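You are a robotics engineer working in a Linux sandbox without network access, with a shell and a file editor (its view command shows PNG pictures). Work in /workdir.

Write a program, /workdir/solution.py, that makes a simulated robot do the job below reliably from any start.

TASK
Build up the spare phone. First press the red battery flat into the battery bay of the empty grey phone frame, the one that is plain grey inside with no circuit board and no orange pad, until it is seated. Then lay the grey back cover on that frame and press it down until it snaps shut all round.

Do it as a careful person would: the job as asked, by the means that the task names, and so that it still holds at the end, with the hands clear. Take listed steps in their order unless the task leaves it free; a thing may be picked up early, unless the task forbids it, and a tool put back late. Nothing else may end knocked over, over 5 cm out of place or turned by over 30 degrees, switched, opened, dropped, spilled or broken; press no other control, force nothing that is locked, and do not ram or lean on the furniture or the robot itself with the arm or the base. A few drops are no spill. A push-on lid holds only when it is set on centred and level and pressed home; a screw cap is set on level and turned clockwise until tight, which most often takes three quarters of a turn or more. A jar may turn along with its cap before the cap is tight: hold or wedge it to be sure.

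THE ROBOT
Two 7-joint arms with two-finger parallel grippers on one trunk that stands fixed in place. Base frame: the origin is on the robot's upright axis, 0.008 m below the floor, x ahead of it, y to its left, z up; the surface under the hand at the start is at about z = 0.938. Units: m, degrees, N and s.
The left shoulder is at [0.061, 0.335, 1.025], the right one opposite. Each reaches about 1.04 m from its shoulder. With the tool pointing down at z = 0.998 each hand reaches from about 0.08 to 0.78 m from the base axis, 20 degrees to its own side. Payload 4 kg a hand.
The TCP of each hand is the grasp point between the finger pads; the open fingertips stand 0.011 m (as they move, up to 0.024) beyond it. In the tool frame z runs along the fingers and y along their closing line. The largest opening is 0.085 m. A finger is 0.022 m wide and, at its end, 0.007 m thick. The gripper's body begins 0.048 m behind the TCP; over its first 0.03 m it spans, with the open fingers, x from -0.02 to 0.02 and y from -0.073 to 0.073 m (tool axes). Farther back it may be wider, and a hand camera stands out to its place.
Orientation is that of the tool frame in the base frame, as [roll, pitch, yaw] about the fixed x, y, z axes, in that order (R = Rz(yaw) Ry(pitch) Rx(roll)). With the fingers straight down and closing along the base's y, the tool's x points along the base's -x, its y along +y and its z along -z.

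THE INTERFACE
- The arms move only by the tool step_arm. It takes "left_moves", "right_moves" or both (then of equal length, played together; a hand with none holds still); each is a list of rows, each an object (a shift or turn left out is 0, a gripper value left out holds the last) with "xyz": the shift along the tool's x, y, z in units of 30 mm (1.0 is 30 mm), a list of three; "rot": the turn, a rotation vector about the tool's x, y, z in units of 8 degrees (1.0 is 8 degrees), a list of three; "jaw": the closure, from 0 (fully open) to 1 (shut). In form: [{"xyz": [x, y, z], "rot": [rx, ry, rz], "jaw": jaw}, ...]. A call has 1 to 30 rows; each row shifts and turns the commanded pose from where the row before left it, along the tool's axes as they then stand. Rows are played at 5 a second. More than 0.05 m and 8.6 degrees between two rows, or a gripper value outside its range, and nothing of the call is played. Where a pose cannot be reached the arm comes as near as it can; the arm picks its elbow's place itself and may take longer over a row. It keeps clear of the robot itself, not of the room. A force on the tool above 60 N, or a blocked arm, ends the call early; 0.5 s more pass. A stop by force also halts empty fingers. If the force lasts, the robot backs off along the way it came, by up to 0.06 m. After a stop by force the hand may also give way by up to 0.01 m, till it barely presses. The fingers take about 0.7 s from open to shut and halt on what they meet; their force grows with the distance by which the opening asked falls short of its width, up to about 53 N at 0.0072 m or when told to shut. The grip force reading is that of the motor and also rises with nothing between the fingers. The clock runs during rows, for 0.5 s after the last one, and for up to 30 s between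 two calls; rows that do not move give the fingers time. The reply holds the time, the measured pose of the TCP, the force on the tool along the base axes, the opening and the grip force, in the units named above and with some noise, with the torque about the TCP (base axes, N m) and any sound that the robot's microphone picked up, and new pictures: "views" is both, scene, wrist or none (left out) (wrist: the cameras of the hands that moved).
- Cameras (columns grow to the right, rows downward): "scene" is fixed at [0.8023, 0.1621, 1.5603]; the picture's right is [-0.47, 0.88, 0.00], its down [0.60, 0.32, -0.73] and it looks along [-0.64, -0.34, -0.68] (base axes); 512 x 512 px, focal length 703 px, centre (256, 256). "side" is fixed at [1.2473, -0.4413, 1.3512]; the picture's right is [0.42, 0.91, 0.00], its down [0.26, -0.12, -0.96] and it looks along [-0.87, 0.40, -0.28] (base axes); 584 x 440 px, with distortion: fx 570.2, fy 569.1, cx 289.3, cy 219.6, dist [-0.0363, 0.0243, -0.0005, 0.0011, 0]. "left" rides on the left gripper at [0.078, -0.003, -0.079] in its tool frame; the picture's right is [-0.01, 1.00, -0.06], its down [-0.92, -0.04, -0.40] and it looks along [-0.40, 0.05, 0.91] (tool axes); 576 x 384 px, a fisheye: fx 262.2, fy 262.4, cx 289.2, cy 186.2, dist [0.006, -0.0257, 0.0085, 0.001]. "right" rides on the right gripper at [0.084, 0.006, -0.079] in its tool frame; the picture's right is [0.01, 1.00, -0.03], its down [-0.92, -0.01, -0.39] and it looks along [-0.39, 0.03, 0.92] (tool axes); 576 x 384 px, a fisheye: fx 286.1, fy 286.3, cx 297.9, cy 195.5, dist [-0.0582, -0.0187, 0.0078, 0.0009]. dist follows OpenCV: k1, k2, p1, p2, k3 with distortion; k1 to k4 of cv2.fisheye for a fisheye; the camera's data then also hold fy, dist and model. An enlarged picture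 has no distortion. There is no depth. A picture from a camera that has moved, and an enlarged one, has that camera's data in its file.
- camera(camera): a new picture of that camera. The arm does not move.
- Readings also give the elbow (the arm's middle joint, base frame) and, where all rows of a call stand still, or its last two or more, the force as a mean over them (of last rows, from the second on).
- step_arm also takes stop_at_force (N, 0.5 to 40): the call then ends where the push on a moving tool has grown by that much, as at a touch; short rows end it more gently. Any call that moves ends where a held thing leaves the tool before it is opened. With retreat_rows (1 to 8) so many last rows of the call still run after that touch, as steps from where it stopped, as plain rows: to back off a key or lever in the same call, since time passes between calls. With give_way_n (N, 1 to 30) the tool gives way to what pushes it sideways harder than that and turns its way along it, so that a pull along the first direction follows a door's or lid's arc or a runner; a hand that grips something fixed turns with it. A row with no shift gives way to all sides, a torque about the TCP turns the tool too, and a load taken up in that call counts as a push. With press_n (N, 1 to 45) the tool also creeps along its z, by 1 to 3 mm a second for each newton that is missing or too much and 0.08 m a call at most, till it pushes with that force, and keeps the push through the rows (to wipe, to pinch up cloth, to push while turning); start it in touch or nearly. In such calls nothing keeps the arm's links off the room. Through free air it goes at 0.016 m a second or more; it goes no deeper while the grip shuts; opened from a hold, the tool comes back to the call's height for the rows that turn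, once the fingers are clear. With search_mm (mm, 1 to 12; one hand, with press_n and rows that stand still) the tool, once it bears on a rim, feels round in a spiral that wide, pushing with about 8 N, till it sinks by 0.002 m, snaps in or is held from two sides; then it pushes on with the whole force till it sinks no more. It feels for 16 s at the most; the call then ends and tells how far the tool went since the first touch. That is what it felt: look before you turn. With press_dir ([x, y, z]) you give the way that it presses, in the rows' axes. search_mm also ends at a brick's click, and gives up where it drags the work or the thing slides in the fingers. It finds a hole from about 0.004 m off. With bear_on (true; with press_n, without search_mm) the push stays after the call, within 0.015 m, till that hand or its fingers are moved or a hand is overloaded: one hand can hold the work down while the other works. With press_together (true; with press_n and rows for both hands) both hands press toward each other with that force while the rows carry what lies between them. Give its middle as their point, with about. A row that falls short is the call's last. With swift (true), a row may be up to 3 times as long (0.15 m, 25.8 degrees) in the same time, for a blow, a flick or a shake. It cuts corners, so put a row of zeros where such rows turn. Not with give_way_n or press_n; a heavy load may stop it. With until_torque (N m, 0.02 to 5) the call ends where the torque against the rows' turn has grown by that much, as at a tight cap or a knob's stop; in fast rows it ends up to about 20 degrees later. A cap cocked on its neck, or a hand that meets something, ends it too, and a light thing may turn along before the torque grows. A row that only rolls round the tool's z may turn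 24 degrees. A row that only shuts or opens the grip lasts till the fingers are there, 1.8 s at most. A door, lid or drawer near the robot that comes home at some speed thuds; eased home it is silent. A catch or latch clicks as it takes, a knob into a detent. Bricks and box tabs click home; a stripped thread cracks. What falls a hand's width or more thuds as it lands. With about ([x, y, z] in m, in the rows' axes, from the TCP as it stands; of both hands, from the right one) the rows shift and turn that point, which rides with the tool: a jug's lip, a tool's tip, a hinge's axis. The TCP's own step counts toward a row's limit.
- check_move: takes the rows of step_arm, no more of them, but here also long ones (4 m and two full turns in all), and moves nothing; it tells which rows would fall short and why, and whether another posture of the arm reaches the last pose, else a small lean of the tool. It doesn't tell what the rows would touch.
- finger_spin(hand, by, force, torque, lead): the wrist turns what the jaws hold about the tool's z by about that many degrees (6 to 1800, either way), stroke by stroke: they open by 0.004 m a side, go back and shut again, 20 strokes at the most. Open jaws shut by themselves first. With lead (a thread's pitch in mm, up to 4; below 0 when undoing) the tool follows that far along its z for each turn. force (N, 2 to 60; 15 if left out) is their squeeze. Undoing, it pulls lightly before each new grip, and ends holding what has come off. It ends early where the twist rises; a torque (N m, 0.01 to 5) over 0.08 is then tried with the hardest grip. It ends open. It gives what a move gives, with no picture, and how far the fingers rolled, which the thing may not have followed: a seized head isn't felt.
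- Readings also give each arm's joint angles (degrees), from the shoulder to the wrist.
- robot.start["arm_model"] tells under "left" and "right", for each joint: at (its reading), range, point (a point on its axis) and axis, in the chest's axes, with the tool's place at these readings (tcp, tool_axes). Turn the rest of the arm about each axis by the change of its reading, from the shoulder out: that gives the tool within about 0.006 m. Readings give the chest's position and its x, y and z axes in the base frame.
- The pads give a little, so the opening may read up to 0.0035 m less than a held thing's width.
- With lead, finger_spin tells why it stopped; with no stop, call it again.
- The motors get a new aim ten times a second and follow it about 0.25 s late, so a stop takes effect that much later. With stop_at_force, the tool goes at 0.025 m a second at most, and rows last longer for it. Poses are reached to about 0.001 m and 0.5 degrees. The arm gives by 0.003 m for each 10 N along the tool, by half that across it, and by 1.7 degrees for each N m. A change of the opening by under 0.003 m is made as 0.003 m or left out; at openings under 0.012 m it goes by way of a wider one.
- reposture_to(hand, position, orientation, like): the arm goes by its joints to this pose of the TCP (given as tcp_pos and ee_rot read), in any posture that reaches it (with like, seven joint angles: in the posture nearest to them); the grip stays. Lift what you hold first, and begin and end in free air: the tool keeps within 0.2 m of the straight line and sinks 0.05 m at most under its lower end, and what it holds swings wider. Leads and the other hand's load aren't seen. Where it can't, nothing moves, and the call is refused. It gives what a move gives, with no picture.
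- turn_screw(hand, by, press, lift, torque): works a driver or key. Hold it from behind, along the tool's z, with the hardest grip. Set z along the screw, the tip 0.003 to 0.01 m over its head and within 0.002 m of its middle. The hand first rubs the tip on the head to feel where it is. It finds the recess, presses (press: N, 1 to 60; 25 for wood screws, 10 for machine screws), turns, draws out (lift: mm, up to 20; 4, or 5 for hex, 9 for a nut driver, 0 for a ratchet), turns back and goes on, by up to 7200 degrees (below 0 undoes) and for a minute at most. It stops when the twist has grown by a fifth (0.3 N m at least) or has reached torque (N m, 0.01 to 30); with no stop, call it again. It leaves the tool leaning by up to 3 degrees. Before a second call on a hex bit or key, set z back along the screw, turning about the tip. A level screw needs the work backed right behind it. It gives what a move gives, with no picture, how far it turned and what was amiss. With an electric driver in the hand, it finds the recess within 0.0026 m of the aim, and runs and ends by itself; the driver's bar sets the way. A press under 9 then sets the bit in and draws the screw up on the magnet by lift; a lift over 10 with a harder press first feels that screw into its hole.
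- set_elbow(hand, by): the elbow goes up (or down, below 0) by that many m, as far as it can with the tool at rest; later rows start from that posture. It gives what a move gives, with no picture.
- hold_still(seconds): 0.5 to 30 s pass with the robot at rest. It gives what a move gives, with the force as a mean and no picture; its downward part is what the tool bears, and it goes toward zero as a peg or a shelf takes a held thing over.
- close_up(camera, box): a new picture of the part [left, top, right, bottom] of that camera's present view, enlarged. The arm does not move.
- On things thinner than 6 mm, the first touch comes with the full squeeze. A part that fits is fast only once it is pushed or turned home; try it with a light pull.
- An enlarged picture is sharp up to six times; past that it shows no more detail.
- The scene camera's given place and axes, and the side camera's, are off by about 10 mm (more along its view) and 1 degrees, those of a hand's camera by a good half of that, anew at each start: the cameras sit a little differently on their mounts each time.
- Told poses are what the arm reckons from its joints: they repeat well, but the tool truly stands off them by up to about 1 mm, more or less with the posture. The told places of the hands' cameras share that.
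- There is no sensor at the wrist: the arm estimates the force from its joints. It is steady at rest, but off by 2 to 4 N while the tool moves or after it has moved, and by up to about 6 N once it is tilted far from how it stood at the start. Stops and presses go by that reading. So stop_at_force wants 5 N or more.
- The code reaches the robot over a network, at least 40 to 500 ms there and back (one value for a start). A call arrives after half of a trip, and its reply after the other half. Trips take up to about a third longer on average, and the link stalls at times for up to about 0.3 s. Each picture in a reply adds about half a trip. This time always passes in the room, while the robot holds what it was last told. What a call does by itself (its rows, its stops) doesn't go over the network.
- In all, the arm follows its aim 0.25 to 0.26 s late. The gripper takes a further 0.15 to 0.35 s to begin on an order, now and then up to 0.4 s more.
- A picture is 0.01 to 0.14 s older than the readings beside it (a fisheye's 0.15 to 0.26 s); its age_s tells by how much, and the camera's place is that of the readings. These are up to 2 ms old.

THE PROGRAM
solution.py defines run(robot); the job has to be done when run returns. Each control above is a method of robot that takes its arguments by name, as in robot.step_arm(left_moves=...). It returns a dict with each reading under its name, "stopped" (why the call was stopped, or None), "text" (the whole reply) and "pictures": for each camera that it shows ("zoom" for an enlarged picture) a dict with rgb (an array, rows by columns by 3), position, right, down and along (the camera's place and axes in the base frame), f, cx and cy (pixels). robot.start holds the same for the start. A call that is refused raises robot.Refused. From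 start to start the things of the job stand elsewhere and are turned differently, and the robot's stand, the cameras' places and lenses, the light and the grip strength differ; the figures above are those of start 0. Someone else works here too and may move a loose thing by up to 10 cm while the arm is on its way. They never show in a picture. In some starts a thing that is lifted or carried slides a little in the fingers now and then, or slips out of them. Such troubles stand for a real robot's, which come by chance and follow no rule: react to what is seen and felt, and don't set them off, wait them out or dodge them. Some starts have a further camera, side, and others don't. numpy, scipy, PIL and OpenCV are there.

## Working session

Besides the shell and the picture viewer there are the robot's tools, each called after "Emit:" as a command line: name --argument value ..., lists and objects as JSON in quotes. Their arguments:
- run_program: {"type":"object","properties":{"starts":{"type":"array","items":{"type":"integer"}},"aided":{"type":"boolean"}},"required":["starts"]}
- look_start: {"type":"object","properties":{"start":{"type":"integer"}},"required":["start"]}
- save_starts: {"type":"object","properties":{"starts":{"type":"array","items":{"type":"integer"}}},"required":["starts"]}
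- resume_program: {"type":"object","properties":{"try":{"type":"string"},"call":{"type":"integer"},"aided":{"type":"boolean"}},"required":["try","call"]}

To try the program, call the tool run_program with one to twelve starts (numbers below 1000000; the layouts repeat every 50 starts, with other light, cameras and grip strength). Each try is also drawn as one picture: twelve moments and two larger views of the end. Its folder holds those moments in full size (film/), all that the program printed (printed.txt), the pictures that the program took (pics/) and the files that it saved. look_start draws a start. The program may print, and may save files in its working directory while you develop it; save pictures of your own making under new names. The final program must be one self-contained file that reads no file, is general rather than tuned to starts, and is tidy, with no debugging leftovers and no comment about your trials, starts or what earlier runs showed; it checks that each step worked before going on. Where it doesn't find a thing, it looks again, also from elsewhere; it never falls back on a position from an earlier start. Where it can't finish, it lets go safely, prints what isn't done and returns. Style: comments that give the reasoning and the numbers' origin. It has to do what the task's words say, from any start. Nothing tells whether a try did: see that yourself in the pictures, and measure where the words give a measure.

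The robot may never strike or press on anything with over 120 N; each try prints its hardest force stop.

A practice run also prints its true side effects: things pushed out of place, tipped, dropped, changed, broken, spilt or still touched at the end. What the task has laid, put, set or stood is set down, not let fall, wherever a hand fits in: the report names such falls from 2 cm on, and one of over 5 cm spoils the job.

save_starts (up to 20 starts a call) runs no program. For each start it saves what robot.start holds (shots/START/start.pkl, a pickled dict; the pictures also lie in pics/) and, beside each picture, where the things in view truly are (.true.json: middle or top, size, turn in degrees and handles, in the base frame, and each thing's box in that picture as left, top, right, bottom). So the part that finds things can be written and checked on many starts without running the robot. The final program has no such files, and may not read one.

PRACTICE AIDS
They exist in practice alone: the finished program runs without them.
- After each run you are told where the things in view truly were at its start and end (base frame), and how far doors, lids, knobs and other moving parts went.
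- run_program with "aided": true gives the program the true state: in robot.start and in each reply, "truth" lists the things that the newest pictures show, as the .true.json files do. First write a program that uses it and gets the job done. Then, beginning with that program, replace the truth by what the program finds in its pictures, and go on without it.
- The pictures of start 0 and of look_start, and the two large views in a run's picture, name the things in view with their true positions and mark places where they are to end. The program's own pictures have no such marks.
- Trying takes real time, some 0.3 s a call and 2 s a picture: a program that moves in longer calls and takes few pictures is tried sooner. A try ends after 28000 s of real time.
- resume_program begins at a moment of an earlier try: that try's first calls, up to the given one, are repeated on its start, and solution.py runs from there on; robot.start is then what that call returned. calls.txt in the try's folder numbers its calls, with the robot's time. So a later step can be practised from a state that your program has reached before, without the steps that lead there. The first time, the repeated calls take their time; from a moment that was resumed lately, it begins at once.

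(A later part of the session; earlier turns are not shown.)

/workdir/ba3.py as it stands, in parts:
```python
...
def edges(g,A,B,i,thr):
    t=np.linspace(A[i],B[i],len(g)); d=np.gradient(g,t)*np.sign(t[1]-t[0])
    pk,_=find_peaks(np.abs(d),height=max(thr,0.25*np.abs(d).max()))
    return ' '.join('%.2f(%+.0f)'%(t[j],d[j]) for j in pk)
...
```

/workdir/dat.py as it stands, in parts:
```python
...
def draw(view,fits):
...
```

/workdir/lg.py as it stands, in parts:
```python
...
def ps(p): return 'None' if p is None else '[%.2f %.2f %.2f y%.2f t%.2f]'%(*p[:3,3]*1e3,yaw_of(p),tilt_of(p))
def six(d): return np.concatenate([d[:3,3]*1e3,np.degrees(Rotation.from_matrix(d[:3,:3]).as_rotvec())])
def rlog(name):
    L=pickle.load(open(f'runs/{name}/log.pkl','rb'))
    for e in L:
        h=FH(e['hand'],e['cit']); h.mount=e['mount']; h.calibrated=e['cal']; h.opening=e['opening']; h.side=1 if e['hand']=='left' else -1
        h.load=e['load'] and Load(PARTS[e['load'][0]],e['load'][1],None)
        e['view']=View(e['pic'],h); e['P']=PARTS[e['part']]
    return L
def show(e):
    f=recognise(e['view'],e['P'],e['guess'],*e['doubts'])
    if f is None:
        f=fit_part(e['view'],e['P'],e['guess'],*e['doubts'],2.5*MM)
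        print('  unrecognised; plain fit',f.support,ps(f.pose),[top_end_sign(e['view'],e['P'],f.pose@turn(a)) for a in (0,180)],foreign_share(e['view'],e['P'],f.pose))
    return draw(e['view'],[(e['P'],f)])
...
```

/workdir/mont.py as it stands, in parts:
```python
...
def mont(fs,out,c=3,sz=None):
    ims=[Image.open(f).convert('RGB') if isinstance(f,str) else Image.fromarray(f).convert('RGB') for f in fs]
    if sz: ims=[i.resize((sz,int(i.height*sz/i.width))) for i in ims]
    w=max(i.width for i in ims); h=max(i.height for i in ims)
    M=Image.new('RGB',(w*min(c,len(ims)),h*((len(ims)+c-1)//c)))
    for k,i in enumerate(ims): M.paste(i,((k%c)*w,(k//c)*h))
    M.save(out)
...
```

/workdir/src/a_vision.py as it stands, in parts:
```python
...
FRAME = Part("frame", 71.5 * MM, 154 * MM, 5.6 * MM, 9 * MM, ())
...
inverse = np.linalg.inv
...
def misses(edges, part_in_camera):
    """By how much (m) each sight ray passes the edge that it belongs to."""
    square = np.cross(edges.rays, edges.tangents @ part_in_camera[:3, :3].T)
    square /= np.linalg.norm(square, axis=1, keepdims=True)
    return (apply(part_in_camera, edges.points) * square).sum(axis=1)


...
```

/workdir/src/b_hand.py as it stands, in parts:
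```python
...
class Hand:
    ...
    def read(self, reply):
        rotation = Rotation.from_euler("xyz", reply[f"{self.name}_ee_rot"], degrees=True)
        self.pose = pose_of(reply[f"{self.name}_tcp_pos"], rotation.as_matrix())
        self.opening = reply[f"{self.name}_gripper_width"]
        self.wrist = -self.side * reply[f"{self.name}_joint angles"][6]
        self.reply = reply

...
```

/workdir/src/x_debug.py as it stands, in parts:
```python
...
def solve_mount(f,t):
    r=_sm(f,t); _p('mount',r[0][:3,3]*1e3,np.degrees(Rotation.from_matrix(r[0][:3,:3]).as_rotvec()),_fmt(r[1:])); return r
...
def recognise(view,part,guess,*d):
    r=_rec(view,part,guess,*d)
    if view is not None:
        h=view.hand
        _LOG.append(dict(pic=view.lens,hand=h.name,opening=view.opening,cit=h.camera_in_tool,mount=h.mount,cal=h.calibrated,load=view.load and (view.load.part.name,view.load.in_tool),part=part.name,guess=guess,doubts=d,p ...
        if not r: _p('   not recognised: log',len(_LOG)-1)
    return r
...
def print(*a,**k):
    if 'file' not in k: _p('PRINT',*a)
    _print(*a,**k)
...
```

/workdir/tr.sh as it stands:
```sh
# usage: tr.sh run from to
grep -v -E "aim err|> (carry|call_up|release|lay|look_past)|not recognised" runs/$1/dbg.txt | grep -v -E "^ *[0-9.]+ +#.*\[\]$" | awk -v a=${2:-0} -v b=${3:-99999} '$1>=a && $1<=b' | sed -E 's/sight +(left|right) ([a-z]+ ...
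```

View /tmp/m.png

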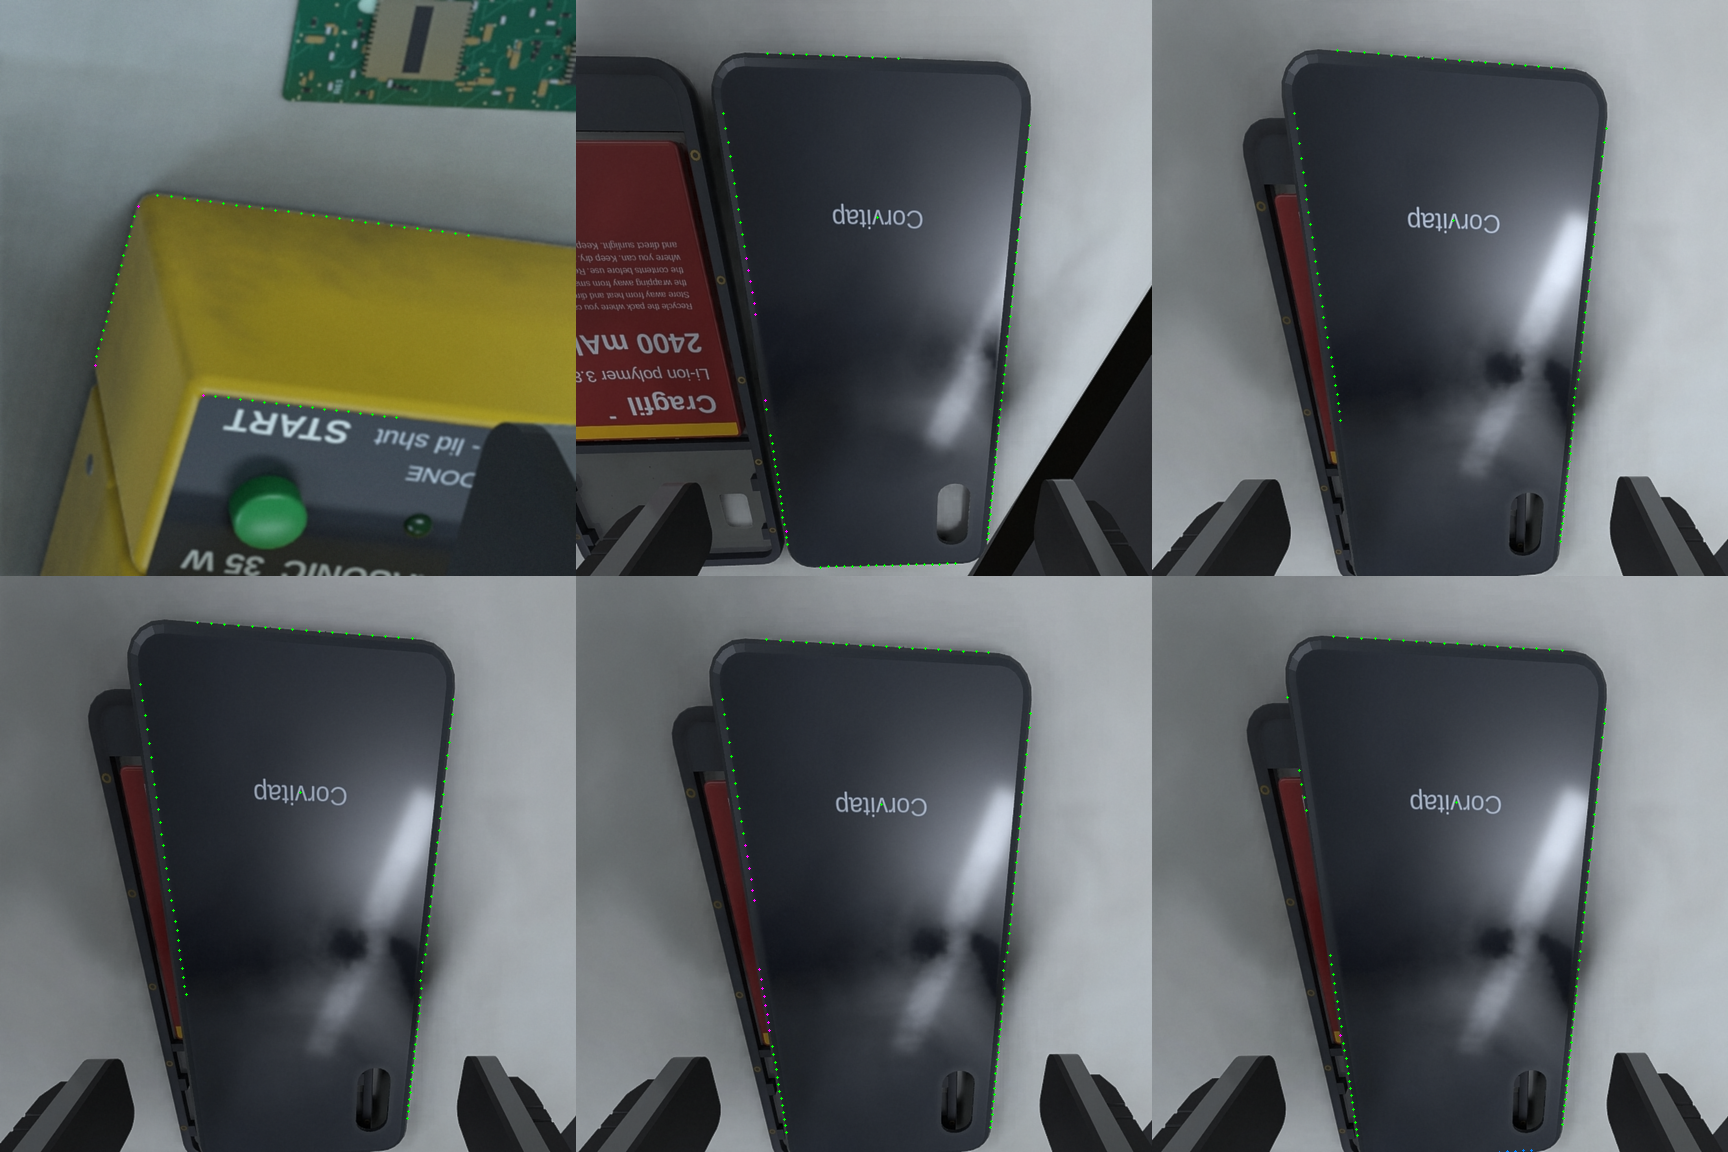

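```bash
cd /workdir && sh tr.sh 023_start13 255 345 | cut -c1-150; grep -h mount runs/02[123]*/dbg.txt | sed 's/.*t0.00\]//' | tr '\n' ' '
```

```text
 264.7 feel  [485.23 13.33 922.00 y20.86 t0.00] -> 0.10
 270.1    shoved to [0.71 -14.50 24.60 y-89.66 t0.00]
 271.8 PRINT Looking again: the battery had to be pushed to a better place.
 273.1 see left battery -> Fit(1.00 [529.76 -101.50 921.74 y21.49 t0.27])
 284.3 see right frame -> Fit(1.00 [437.37 -56.21 925.34 y20.81 t0.63])
 288.0 see right frame -> Fit(1.00 [438.82 -57.01 925.78 y20.90 t0.62])
 291.6 see right frame -> None
 291.6 see right frame -> None
 291.6 see right frame -> None
 291.6 see right frame -> None
 291.6 see right frame -> None
 291.6 see right frame -> None
 291.6 see right frame -> None
 299.4 see right frame -> Fit(1.00 [435.36 -57.59 925.05 y20.93 t0.56])
 302.5 see right frame -> Fit(1.00 [437.12 -58.95 925.26 y20.87 t0.52])
 302.5 free_place  fingertips [343.68 -94.58 926.02 y20.87 t0.52] 22.00 (right) -> [367.68 -94.58 925.26 y20.87 t0.00]
 311.6 touch -3.36
 313.8 free_place  fingertips [530.55 -23.32 924.50 y20.87 t0.52] 22.00 (right) -> [522.55 -23.32 925.26 y20.87 t0.00]
 323.3 touch -3.26
 325.4 mount [-0.54 -1.19  3.6 ] [ 0.01 -0.54  0.43] ([436.88 -57.76 921.90 y20.20 t0.00] 0.49)
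 330.7 see right frame -> Fit(1.00 [436.66 -57.68 921.76 y20.21 t0.44])
 330.7 > pick  battery Fit(1.00 [436.66 -57.68 921.76 y20.21 t0.44])
 333.0 see right battery -> Fit(1.00 [528.29 -101.35 921.75 y20.68 t0.74])
 333.0 room [ 9  9  9  9 10  4  4  4  4  4  4  4  4  4  4  4  4  4  4  4  4]
 340.6 touch 0.23
 0.04)  0.08)  0.12)  0.06)  0.03)  0.11)  0.06)  0.08)  0.08)  0.05)  0.13)  0.49)  0.13)  0.07)  0.08) 
```

```bash
cd /workdir && cat > /tmp/c.py <<'E'
exec(open('lg.py').read().split("if __name")[0])
L=rlog('023_start13')
E=[(i,e) for i,e in enumerate(L) if 284<e['t']<303]
fits=[]
for i,e in E:
    if e['pose'] is not None:
        f=recognise(e['view'],FRAME,e['guess'],*e['doubts']); fits.append(f); print(i,ps(f.pose),len(f.edges.points),ps(e['view'].tool), e['view'].lens.get('age_s'))
import itertools
for c in [range(4)]+list(itertools.combinations(range(4),3)):
    m,p,w=solve_mount([fits[k] for k in c],0.9219); print(list(c),six(m),ps(p),w*1e3,[round(float(np.median(np.abs(misses(f.edges,inverse(f.view.told@m)@p))))*1e3,2) for f in fits])
bad=[i for i,e in E if e['pose'] is None][0]
mont([draw(f.view,[(FRAME,f)]) for f in fits]+[show(L[bad])],'/tmp/m.png')
print([ (e['t'],e['hand'],ps(e['pose'])) for e in L if e['part']=='frame' and e['pose'] is not None and 200<e['t']<500 and e['cal']])
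E
python3 /tmp/c.py
```

```text
45 [437.37 -56.21 925.34 y20.81 t0.63] 18 [473.69 -10.11 1027.05 y161.51 t0.17] 0.178
46 [438.82 -57.01 925.78 y20.90 t0.62] 18 [376.35 -77.77 1001.04 y76.74 t0.41] 0.186
54 [435.36 -57.59 925.05 y20.93 t0.56] 18 [381.98 -23.39 1000.79 y-89.12 t0.37] 0.195
55 [437.12 -58.95 925.26 y20.87 t0.52] 20 [405.39 -29.96 1034.93 y-43.24 t0.34] 0.196
[0, 1, 2, 3] [-0.54 -1.19  3.6   0.01 -0.54  0.43] [436.88 -57.76 921.90 y20.20 t0.00] 0.49150779045137316 [0.09, 0.08, 0.1, 0.49]
[0, 1, 2] [-0.36 -0.92  3.75  0.13 -0.62  0.43] [436.78 -57.76 921.90 y20.19 t0.00] 0.10560877452051552 [0.11, 0.08, 0.09, 0.6]
[0, 1, 3] [-0.31  0.4   3.76  0.49 -0.34 -0.1 ] [437.58 -57.64 921.90 y20.81 t0.00] 0.04637778384079458 [0.05, 0.02, 0.91, 0.03]
[0, 2, 3] [ 0.35  1.7   3.94  0.55 -0.97  1.76] [436.52 -57.52 921.90 y18.86 t0.00] 0.0754847455706649 [0.05, 1.64, 0.08, 0.07]
[1, 2, 3] [-0.16 -0.69  3.39  0.19 -0.72  0.56] [436.99 -57.86 921.90 y20.07 t0.00] 0.5404538644887859 [0.35, 0.04, 0.05, 0.54]
  unrecognised; plain fit 1.0 [438.41 -58.75 925.43 y20.92 t0.39] [0.6751048564910889, 0.0820767879486084] 0.00011625203441060219
[(218.5, 'left', '[437.41 -56.92 921.87 y20.57 t0.20]'), (244.6, 'left', '[437.19 -56.64 921.65 y21.09 t0.26]'), (330.7, 'right', '[436.66 -57.68 921.76 y20.21 t0.44]'), (347.4, 'right', '[436.33 -56.78 921.66 y20.23 t0.51]'), (359.4, 'right', '[435.72 -54.68 921.79 y20.34 t0.42]'), (397.5, 'right', '[439.30 -52.93 921.83 y20.42 t0.34]'), (422.1, 'left', '[440.91 -52.47 922.46 y21.25 t0.35]'), (435.1, 'right', '[439.27 -53.01 921.60 y20.40 t0.37]'), (480.6, 'left', '[438.20 -52.48 922.19 y21.26 t0.23]')]
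```

View /tmp/m.png

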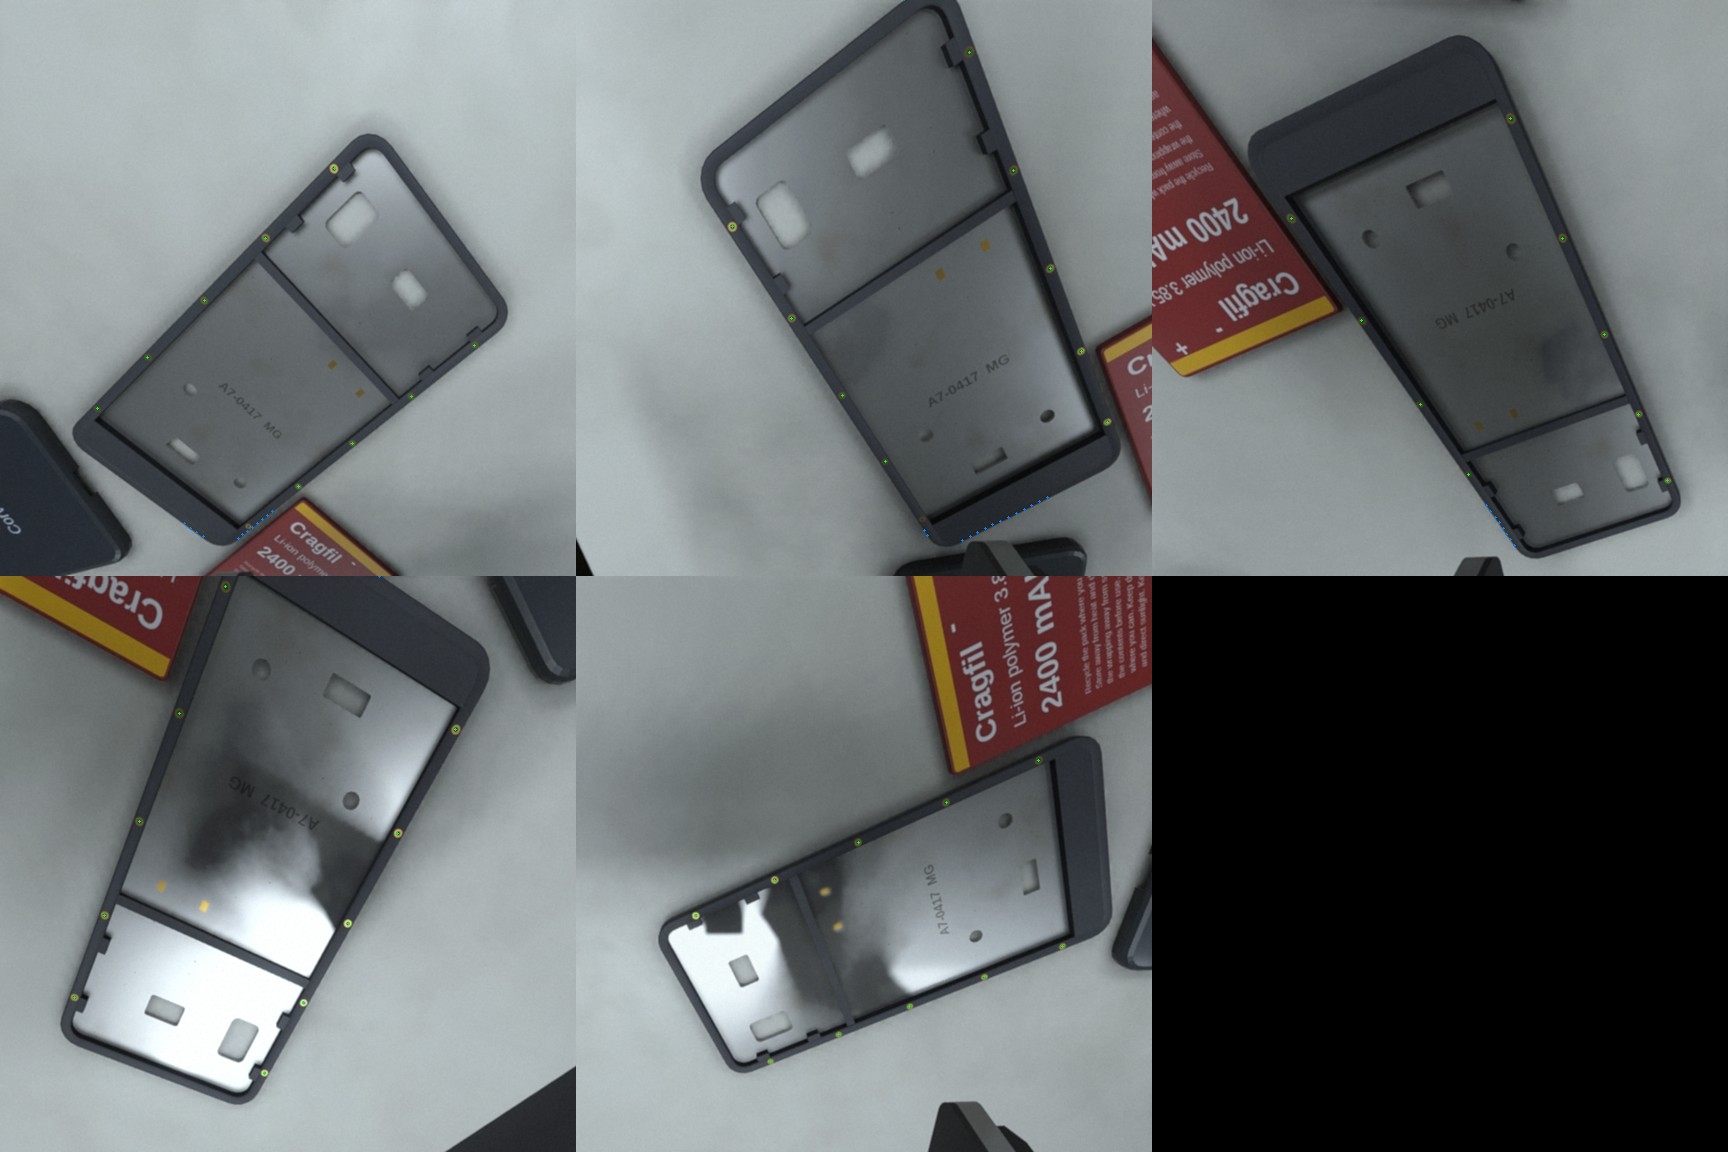

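```bash
cd /workdir && ls && wc -l src/* && cat build.sh ed.py && cat src/a_vision.py
```

```text
__pycache__
ba0.py
ba1.pkl
ba1.py
ba2.py
ba3.py
build.sh
dat.py
ed.py
fr.py
lg.py
lg2.py
lib0.py
mont.py
mounts.pkl
off.py
pics
runs
shots
solution.py
src
start0
t1.pkl
t1.py
t10.py
t11.py
t12.py
t13.py
t14.py
t15.py
t16.py
t17.py
t18.py
t19.py
t2.py
t20.py
t21.py
t22.py
t3.py
t4.py
t5.py
t6.py
t7.py
t8.py
t9.py
tr.sh
tt.py
  471 src/a_vision.py
  179 src/b_hand.py
  460 src/c_job.py
   18 src/e_drop.py
   23 src/e_search.py
   21 src/e_slip.py
   17 src/e_tol.py
   42 src/x_collect.py
   96 src/x_debug.py
 1327 total
cd /workdir; cat src/a_vision.py src/b_hand.py src/c_job.py $@ > solution.py; python3 -m py_compile solution.py
def sub(path, old, new):
    s=open(path).read(); assert s.count(old)==1,(s.count(old),old); open(path,'w').write(s.replace(old,new))
def between(path, a, b, new):
    s=open(path).read(); i=s.index(a); j=s.index(b,i) if b else len(s); open(path,'w').write(s[:i]+new+s[j:])
V='src/a_vision.py'; J='src/c_job.py'; H='src/b_hand.py'; D='src/x_debug.py'
from collections import namedtuple
from functools import partial
from itertools import product

import cv2
import numpy as np
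from scipy import ndimage
from scipy.optimize import least_squares
from scipy.spatial.transform import Rotation

MM = 0.001

Part = namedtuple("Part", "name width length height corner profile")
FRAME = Part("frame", 71.5 * MM, 154 * MM, 5.6 * MM, 9 * MM, ())
COVER = Part("cover", 75.5 * MM, 158 * MM, 6.8 * MM, 11 * MM,
             ((0.4 * MM, 0), (0.4 * MM, 4.8 * MM), (2.6 * MM, 6.8 * MM)))
BATTERY = Part("battery", 61 * MM, 82 * MM, 3.6 * MM, 3 * MM, ((0, 1.5 * MM), (0.17 * MM, 3.1 * MM)))
LOGO = np.array([0, -45.3, 6.8]) * MM
RINGS = np.array([[x, y, 5.6] for x in (-34, 34) for y in np.linspace(-58, 60, 5)]) * MM


def pose_of(position, rotation):
    pose = np.eye(4)
    pose[:3, :3], pose[:3, 3] = rotation, position
    return pose


def shift(x=0.0, y=0.0, z=0.0):
    return pose_of([x, y, z], np.eye(3))


def turn(degrees):
    return pose_of([0, 0, 0], Rotation.from_euler("z", degrees, degrees=True).as_matrix())


def twist(six):
    """The pose given by a shift (m) and a rotation vector (rad)."""
    return pose_of(six[:3], Rotation.from_rotvec(six[3:]).as_matrix())


def lying(x, y, z, yaw):
    return shift(x, y, z) @ turn(yaw)


def yaw_of(pose):
    return float(np.degrees(np.arctan2(pose[1, 0], pose[0, 0])))


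def wrap(degrees):
    return (degrees + 180.0) % 360.0 - 180.0


def distance(pose, other):
    return float(np.linalg.norm(pose[:2, 3] - other[:2, 3]))


def apply(pose, points):
    return np.asarray(points) @ pose[:3, :3].T + pose[:3, 3]


inverse = np.linalg.inv


def covers(part, pose, points, margin):
    """Which points lie within the part's footprint, widened by the margin."""
    x, y, _ = np.moveaxis(np.abs(apply(inverse(pose), points)), -1, 0)
    return (x < part.width / 2 + margin) & (y < part.length / 2 + margin)


def tip_reach(opening):
    return float(np.interp(opening / MM, [0, 34.4, 61.2, 68.4, 76.4, 80.4, 85.2],
                           [23.8, 22.7, 18.2, 16.4, 13.8, 12.4, 10.5])) * MM


def camera_pose(picture):
    axes = np.stack([picture["right"], picture["down"], picture["along"]], axis=1)
    return pose_of(picture["position"], Rotation.from_matrix(axes).as_matrix())


def to_pixels(lens, points):
    """Pixels of points given in the camera's own axes."""
    x, y, z = np.moveaxis(points, -1, 0)
    if lens.get("model") == "fisheye":
        radius = np.maximum(np.hypot(x, y), 1e-9)
        angle = np.arctan2(radius, z)
        scale = angle * np.polyval([*lens["dist"][::-1], 1.0], angle ** 2) / radius
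    else:
        scale = 1.0 / np.maximum(z, 1e-3)
    return np.stack([lens["cx"] + lens["f"] * scale * x,
                     lens["cy"] + lens.get("fy", lens["f"]) * scale * y], axis=-1)


class View:
    """One picture of a hand's camera, with where the camera and the tool stood."""

    def __init__(self, picture, hand):
        self.lens, self.hand, self.opening, self.load = picture, hand, hand.opening, hand.load
        self.holds = hand.load and hand.load.part
        self.told = camera_pose(picture)
        self.tool = self.told @ inverse(hand.camera_in_tool)
        rgb = picture["rgb"].astype(np.float32)
        grey = rgb.mean(axis=2)
        low, high = np.percentile(grey, [70, 90])
        self.rgb = rgb / np.maximum(np.median(rgb[(grey >= low) & (grey <= high)], axis=0), 1.0)

    @property
    def camera(self):
        return self.told @ self.hand.mount

    def contrast(self, part):
        """An image that steps up from the part to what lies round it."""
        if part is BATTERY:
            return (self.rgb[..., 2] - self.rgb[..., 0]) / (self.rgb.sum(axis=2) + 0.3)
        return np.minimum(self.rgb.mean(axis=2), 1.15)

    def sample(self, image, points):
        pixels = to_pixels(self.lens, apply(inverse(self.camera), points)).astype(np.float32)
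        return cv2.remap(image, pixels, None, cv2.INTER_LINEAR, borderMode=cv2.BORDER_REPLICATE)

    def shows(self, points):
        """Which points lie in the picture and not behind the hand's own fingers."""
        seen = apply(inverse(self.camera), points)
        pixels = to_pixels(self.lens, seen)
        inside = ((pixels > 2) & (pixels < np.array(self.rgb.shape[1::-1]) - 3)).all(axis=-1)
        inside &= seen[..., 2] > 0.5 * np.linalg.norm(seen, axis=-1)
        eye = (inverse(self.tool) @ self.camera)[:3, 3]
        rays = apply(inverse(self.tool), points) - eye
        ahead = np.minimum(rays[..., 0], -1e-6)
        margin = 2 * MM if self.hand.calibrated else 7 * MM
        for face in np.linspace(-1, 1, 9) * (11 * MM + margin):
            along = (face - eye[0]) / ahead
            out = np.abs(eye[1] + along * rays[..., 1]) - self.opening / 2
            up = tip_reach(self.opening) - eye[2] - along * rays[..., 2]
            finger = (up > -margin) & (out > -margin) & (out < 12 * MM + 0.7 * up + margin)
            inside &= ~((along < 1.02) & (finger | (up > 62 * MM)))
        if self.load:
            to_load = inverse(self.tool @ self.load.in_tool)
            eye, ends = (to_load @ self.camera)[:3, 3], apply(to_load, points)
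            along = (eye[2] - self.load.part.height) / (eye[2] - ends[..., 2:])
            behind = covers(self.load.part, np.eye(4), eye + along * (ends - eye), 2 * MM)
            inside &= ~(behind & (ends[..., 2] < -5 * MM))
        return inside

    def patch(self, pose, half_x, half_y, step):
        """The colours of a rectangle in the pose's plane, and where they could be seen."""
        points = grid(pose, half_x, half_y, step)
        blur = max(0.4 * step / self.pixel_size(pose[:3, 3]), 0.8)
        return self.sample(cv2.GaussianBlur(self.rgb, (0, 0), blur), points), self.shows(points)

    def pixel_size(self, point):
        return float(np.linalg.norm(point - self.camera[:3, 3])) / self.lens["f"]


def grid(pose, half_x, half_y, step):
    """Points of a rectangle in the pose's xy plane; columns run along its x, rows along its y."""
    nx, ny = int(round(half_x / step)), int(round(half_y / step))
    y, x = np.mgrid[-ny:ny + 1, -nx:nx + 1] * step
    return apply(pose, np.stack([x, y, np.zeros_like(x)], axis=-1))


FULL_EDGE = 0.16


def find_outlines(view, part, around, radius, turns, step, count=1):
    """Rough places of the part's outline within radius of a pose, as (support, pose), best first."""
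    half = radius + np.hypot(part.width, part.length) / 2 + 4 * step
    points = grid(around @ shift(z=0.7 * part.height), half, half, step)
    blur = max(0.4 * step / view.pixel_size(around[:3, 3]), 0.3)
    image = view.sample(cv2.GaussianBlur(view.contrast(part), (0, 0), blur), points)
    shown = cv2.erode(view.shows(points).astype(np.float32), np.ones((3, 3)))
    size = image.shape[0]
    middle = size // 2
    span = int(radius / step)
    halves = np.array([part.width, part.length]) / 2 / step
    scores = []
    for angle in turns:
        warp = cv2.getRotationMatrix2D((middle, middle), float(angle), 1.0)
        turned = cv2.warpAffine(image, warp, (size, size), borderMode=cv2.BORDER_REPLICATE)
        known = cv2.warpAffine(shown, warp, (size, size))
        total = 0.0
        for axis in (0, 1):
            rise = np.roll(turned, -1, 1 - axis) - np.roll(turned, 1, 1 - axis)
            run = 2 * int(halves[1 - axis] - part.corner / step) + 1
            for sign in (-1, 1):
                support = known * np.clip(sign * rise / FULL_EDGE, 0, 1) + (1 - known) * 0.25
                side = cv2.blur(support, (1, run) if axis == 0 else (run, 1))
                centre = middle + sign * halves[axis] * np.eye(2)[axis]
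                total = total + cv2.getRectSubPix(side, (2 * span + 1,) * 2, tuple(centre)) / 4
        back = cv2.getRotationMatrix2D((span, span), -float(angle), 1.0)
        scores.append(cv2.warpAffine(total, back, total.shape))
    scores = ndimage.gaussian_filter(np.array(scores), 0.5, mode="nearest")
    best, which = scores.max(axis=0), scores.argmax(axis=0)
    found = []
    for _ in range(count):
        row, column = np.unravel_index(best.argmax(), best.shape)
        found.append((float(best[row, column]),
                      around @ lying((column - span) * step, (row - span) * step, 0,
                                     turns[which[row, column]])))
        cv2.circle(best, (int(column), int(row)), int(0.6 * part.width / step), 0.0, -1)
    return found


def rough_places(view, part, around, radius, turns, step, height_doubt, count=1):
    """The same where the height is unsure: it is tried in steps that the outline's size can tell."""
    spacing = 2.5 * step * (view.camera[2, 3] - around[2, 3]) / part.length
    levels = int(height_doubt / spacing)
    found = [place for level in range(-levels, levels + 1) for place in
             find_outlines(view, part, around @ shift(z=level * spacing), radius, turns, step, count)]
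    return [pose for support, pose in sorted(found, key=lambda place: -place[0]) if support > 0.35]


def outline(part):
    """Points every 3 mm along the four straight sides, their outward normals and sides."""
    points, normals, sides = [], [], []
    halves = (part.width / 2, part.length / 2)
    for side, (axis, sign) in enumerate([(0, -1), (0, 1), (1, -1), (1, 1)]):
        run = halves[1 - axis] - part.corner - 1 * MM
        for along in np.linspace(-run, run, int(2 * run / (3 * MM)) + 1):
            normals.append(sign * np.eye(3)[axis])
            points.append(normals[-1] * halves[axis] + along * np.eye(3)[1 - axis])
            sides.append(side)
    return np.array(points), np.array(normals), np.array(sides)


Edges = namedtuple("Edges", "points tangents rays sides weights expected")


def find_edges(view, part, pose, reach):
    """Sight rays to the part's silhouette, looked for within reach of where pose puts it."""
    feet, normals, sides = outline(part)
    tangents = np.cross([0, 0, 1.0], normals)
    eye = (inverse(pose) @ view.camera)[:3, 3]
    levels = np.array([feet - inset * normals + [0, 0, z] for inset, z in part.profile])
    slants = ((levels - eye) * normals).sum(axis=2) / (eye[2] - levels[..., 2])
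    slants[0, slants[0] > -0.2] = -1
    points = levels[slants.argmax(axis=0), np.arange(len(feet))]

    step = view.pixel_size(pose[:3, 3]) / 3
    offsets = np.arange(-int(reach / step) - 6, int(reach / step) + 7) * step
    across = points[:, None] + offsets[:, None] * normals[:, None]
    image = view.contrast(part)
    profiles = np.mean([view.sample(image, apply(pose, across + along * tangents[:, None]))
                        for along in np.linspace(-2, 2, 11) * MM], axis=0)
    rise = strength = 10 * ndimage.gaussian_filter1d(profiles, 2.5, axis=1, order=1, mode="nearest")
    shown = view.shows(apply(pose, points))
    expected, weights = shown.copy(), np.ones(len(points))
    if part is COVER:
        strength = rise * 0.7 / (profiles + 0.1)
        expected &= view.sample(image, apply(pose, points + 4 * MM * normals)[None])[0] > 0.55
        weights[slants.max(axis=0) < 0.25] = 0.5 if view.holds is part else 0.15
    keep, hits = [], []
    for i in np.flatnonzero(shown):
        before, here, after, clear = rise[i, 5:-7], rise[i, 6:-6], rise[i, 7:-5], strength[i, 6:-6]
        peaks = np.flatnonzero((here > before) & (here >= after)
                               & (clear > max(0.4 * FULL_EDGE, 0.5 * clear.max())))
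        if len(peaks):
            j = peaks[-1]
            fine = 0.5 * (before[j] - after[j]) / (before[j] - 2 * here[j] + after[j])
            keep.append(i)
            hits.append(points[i] + (offsets[6 + j] + fine * step) * normals[i])
    rays = apply(inverse(view.camera) @ pose, np.reshape(hits, (-1, 3)))
    expected[keep] = True
    return Edges(points[keep], tangents[keep], rays, sides[keep], weights[keep], (expected.sum() + shown.sum()) / 2)


def find_rings(view, pose, reach):
    """Sight rays to the frame's brass rings; each counts as two edges that cross at its middle."""
    step, size, border = 0.15 * MM, 6.0, 20
    yellow = view.rgb[..., 1] - view.rgb[..., 2]
    shown = RINGS[view.shows(apply(pose, RINGS))]
    found = []
    for ring in shown:
        around = grid(pose @ shift(*ring), *[reach + border * step] * 2, step)
        patch, inner = view.sample(yellow, around), np.s_[border:-border, border:-border]
        xx, yy, xy = (size ** 2 * ndimage.gaussian_filter(patch, size, order, mode="nearest")[inner]
                      for order in ((0, 2), (2, 0), (1, 1)))
        spot, around = (xx * yy - xy ** 2) * (xx < 0), around[inner]
        peak = np.unravel_index(spot.argmax(), spot.shape)
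        if spot[peak] > 0.006 ** 2 and 0 < min(peak) and max(peak) < len(spot) - 1:
            cap = np.maximum(spot - 0.7 * spot[peak], 0) * (np.linalg.norm(around - around[peak], axis=2) < MM)
            found += [(ring, np.tensordot(cap, around) / cap.sum())] * 2
    points, hits = np.reshape(found, (-1, 2, 3)).swapaxes(0, 1)
    return Edges(points, np.tile(np.eye(3)[:2], (len(points) // 2, 1)), apply(inverse(view.camera), hits),
                 (points[:, 0] > 0).astype(int), np.ones(len(points)), 2 * len(shown))


def find_logo(view, pose):
    """How clearly the cover's logo shows within 8 mm of where it belongs, and its middle."""
    points = grid(pose @ shift(*LOGO), 20 * MM, 15 * MM, 0.25 * MM)
    grey = cv2.GaussianBlur(view.sample(view.rgb.mean(axis=2), points), (0, 0), 0.7)
    strokes = cv2.morphologyEx(grey, cv2.MORPH_TOPHAT, np.ones((1, 9))) * view.shows(points)
    line = cv2.blur(strokes, (29, 15))
    alone = line - np.maximum(np.roll(line, 22, axis=0), np.roll(line, -22, axis=0))
    whole = np.min([np.roll(alone, third, axis=1) for third in (-27, 0, 27)], axis=0)[28:-28, 44:-44]
    row, column = np.add(np.unravel_index(whole.argmax(), whole.shape), (28, 44))
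    box = np.s_[row - 14:row + 15, max(column - 60, 0):column + 61]
    rows, columns = np.nonzero(strokes[box] >= min(1.5 * whole.max(), strokes[box].max()))
    return float(whole.max()) / 0.025, points[box][int(np.median(rows)), int(np.percentile(columns, [2, 98]).mean())]


def find_marks(view, part, pose, reach):
    """All that the part is measured by: the frame's rings, else the outline, and the cover's logo."""
    if part is FRAME:
        return find_rings(view, pose, reach + MM)
    edges = find_edges(view, part, pose, reach)
    clarity, middle = find_logo(view, pose) if part is COVER else (0, None)
    if clarity < 1:
        return edges
    logo = ([LOGO] * 20, np.tile(np.eye(3)[:2], (10, 1)), [apply(inverse(view.camera), middle)] * 20,
            [4] * 20, [0.2] * 20)
    return Edges(*map(np.concatenate, zip(edges, logo)), edges.expected + 20)


def misses(edges, part_in_camera):
    """By how much (m) each sight ray passes the edge that it belongs to."""
    square = np.cross(edges.rays, edges.tangents @ part_in_camera[:3, :3].T)
    square /= np.linalg.norm(square, axis=1, keepdims=True)
    return (apply(part_in_camera, edges.points) * square).sum(axis=1)


def softened(residuals):
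    """Residuals whose squares sum to the Cauchy loss, so that stray edges count for little."""
    return np.sign(residuals) * np.sqrt(np.log1p(residuals ** 2))


Fit = namedtuple("Fit", "pose support edges view")


def fit_part(view, part, guess, doubt, reach):
    doubt = np.append(np.multiply(doubt[:3], MM), np.radians(doubt[3:]))
    seen, change = inverse(view.camera) @ guess, np.zeros(6)
    for within in (reach, max(reach / 2, 1.2 * MM), 0.8 * MM):
        pose = guess @ twist(change * doubt)
        edges = find_marks(view, part, pose, within)
        if len(edges.points) < 8:
            return Fit(guess, 0.0, edges, view)
        worth = np.sqrt(30 / len(edges.points))

        def residuals(x):
            miss = misses(edges, seen @ twist(x * doubt))
            return np.append(worth * softened(miss * edges.weights / (within / 5)), x)

        change = least_squares(residuals, change, method="lm", max_nfev=300).x
    good = np.abs(misses(edges, seen @ twist(change * doubt))) * edges.weights < 0.3 * MM
    per_side = np.bincount(edges.sides[good], minlength=4)
    if part is FRAME:
        pinned = good.sum() >= 9
    else:
        pinned = per_side[:2].max() >= 8 and per_side[2:].max() >= 6 and (per_side >= 4).sum() >= 3
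    return Fit(guess @ twist(change * doubt), pinned * good.sum() / max(edges.expected, 1), edges, view)


def top_end_sign(view, part, pose):
    """How clearly the part shows the marks that it has if its top end is the pose's +y end."""
    if part is BATTERY:
        rgb, shown = view.patch(pose @ shift(0, 38 * MM, part.height), 25 * MM, 1 * MM, 1 * MM)
        yellow = (rgb[..., 1] - rgb[..., 2]) / (rgb[..., 1] + 0.15)
        return float((yellow * shown).sum() / (shown.sum() + 10)) / 0.1
    if part is COVER:
        clarity, middle = find_logo(view, pose)
        return clarity * (np.linalg.norm(middle - apply(pose, LOGO)) < 3.5 * MM)
    for y in (24.5 * MM, -63 * MM):
        rgb, shown = view.patch(pose @ shift(0, y, 4.5 * MM), 26 * MM, 4 * MM, 0.5 * MM)
        grey = np.log(rgb.mean(axis=2) + 0.1)[:, shown.all(axis=0)]
        if grey.shape[1] > 30 and np.mean(rgb[..., 0] > 1.25 * rgb[..., 2]) < 0.55:
            return float(np.abs(np.median(grey[2:] - grey[:-2], axis=1)).max()) / 0.1
    return 0.0


def foreign_share(view, part, pose):
    """The share of a phone-sized outline that is not the plain grey of the spare parts."""
    rgb, shown = view.patch(pose @ shift(z=4 * MM), 30 * MM, 70 * MM, 1 * MM)
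    red, green, blue = np.moveaxis(rgb, -1, 0)
    orange = (green - blue) / (green + 0.15) > 0.15
    orange[80:] = False
    foreign = orange | ((green - red) / (green + 0.15) > 0.15) | ((blue - red) / (blue + 0.15) > 0.25)
    if part is COVER:
        foreign |= (red - green) / (red + 0.15) > 0.25
    return float((foreign & shown).sum() + 1) / (shown.sum() + 1)


def hole_detail(view, pose):
    rgb, shown = view.patch(pose @ shift(-25 * MM, 53.5 * MM, COVER.height), 3.5 * MM, 9 * MM, 0.5 * MM)
    grey = np.log(rgb.mean(axis=2) + 0.1)
    return float(np.std(grey - cv2.GaussianBlur(grey, (0, 0), 3))) if shown.all() else np.inf


def recognise(view, part, guess, doubt):
    """The part's fit near the guess, with its top end the right way round; None if it isn't there."""
    if view is None:
        return None
    fits = [fit_part(view, part, guess, doubt, 2.5 * MM)]
    if fits[0].support < 0.92:
        for rough in rough_places(view, part, guess, 18 * MM, np.arange(-9, 10, 1.5), 1.5 * MM,
                                  2 * doubt[2] * MM)[:4]:
            fits += [fit_part(view, part, rough, doubt, reach * MM) for reach in (2.5, 5)]
    for fit in sorted(fits, key=lambda fit: -fit.support)[:3]:
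        if fit.support < 0.55:
            break
        signs = [top_end_sign(view, part, fit.pose @ turn(angle)) for angle in (0, 180)]
        if max(signs) < max(1.0, 1.5 * min(signs)):
            continue
        if signs[1] > signs[0]:
            fit = fit_part(view, part, fit.pose @ turn(180), doubt, 2.5 * MM)
        if part is BATTERY or foreign_share(view, part, fit.pose) < (0.025 if part is FRAME else 0.2):
            return fit
    return None


def solve_mount(fits, table):
    """The camera's true place on its bracket, from fits of one part that lies still on the table."""
    doubt = np.array([10 * MM] * 3 + [np.radians(1.0)] * 3)
    first = fits[0].pose

    def state(x):
        return twist(x[:6] * doubt), lying(*first[:2, 3] + x[6:8] * 10 * MM, table, yaw_of(first) + x[8])

    def all_misses(x):
        mount, pose = state(x)
        return [misses(fit.edges, inverse(fit.view.told @ mount) @ pose) * fit.edges.weights
                for fit in fits]

    x = np.zeros(9)
    for scale in (5 * MM, 0.25 * MM):
        x = least_squares(lambda x: np.append(softened(np.concatenate(all_misses(x)) / scale), x[:6]),
                          x, method="lm").x
    return *state(x), max(np.median(np.abs(miss)) for miss in all_misses(x))


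def clutter(view, pose, half_x, half_y, step):
    """Where a rectangle on the table shows anything but bare table, and where it was seen at all."""
    rgb, shown = view.patch(pose, half_x, half_y, step)
    grey, brightest = rgb.mean(axis=2), rgb.max(axis=2)
    coloured = (brightest - rgb.min(axis=2)) / (brightest + 0.15) > 0.12
    detailed = np.abs(grey - cv2.GaussianBlur(grey, (0, 0), 1.5)) > 0.035
    return shown & ((grey < 0.4) | coloured | detailed), shown


class TableMap:
    """What is bare table and where other things stand; the job's own parts count where they now lie."""

    STEP = 4 * MM

    def __init__(self, views, places, height):
        area = (lying(0.55, 0, height, 0), 0.36, 0.52, self.STEP)
        points = grid(*area)
        cluttered, shown = np.any([clutter(view, *area) & (points[..., 1] * view.hand.side > -0.06)
                                   for view in views], axis=0)
        bare = shown & ~cluttered
        for part, place in places.items():
            cluttered &= ~covers(part, place, points, 20 * MM)
        regions, _ = ndimage.label(bare)
        rows, columns = np.nonzero(regions == 1 + np.bincount(regions[bare] - 1, minlength=1).argmax())
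        top = np.zeros(bare.shape, np.uint8)
        if len(rows):
            cv2.fillConvexPoly(top, cv2.convexHull(np.stack([columns, rows], axis=1)), 1)
        self.bare, self.things = top * (shown & ~cluttered), points[(top > 0) & cluttered]
        self.corner, self.places = points[0, 0], places

    def bare_share(self, part, pose, margin):
        """How much of the part's footprint, with a margin round it, would lie on bare table."""
        points = grid(pose, part.width / 2 + margin, part.length / 2 + margin, 3 * MM)
        columns, rows, _ = np.moveaxis((points - self.corner) / self.STEP, -1, 0)
        bare = ndimage.map_coordinates(self.bare, [rows, columns], order=0) > 0
        for other, place in self.places.items():
            if other is not part:
                bare &= ~covers(other, place, points, 0.0)
        return bare.mean()

    def things_under(self, part, poses, margin):
        return any(covers(part, pose, self.things, margin).sum() > 5 for pose in poses)
```

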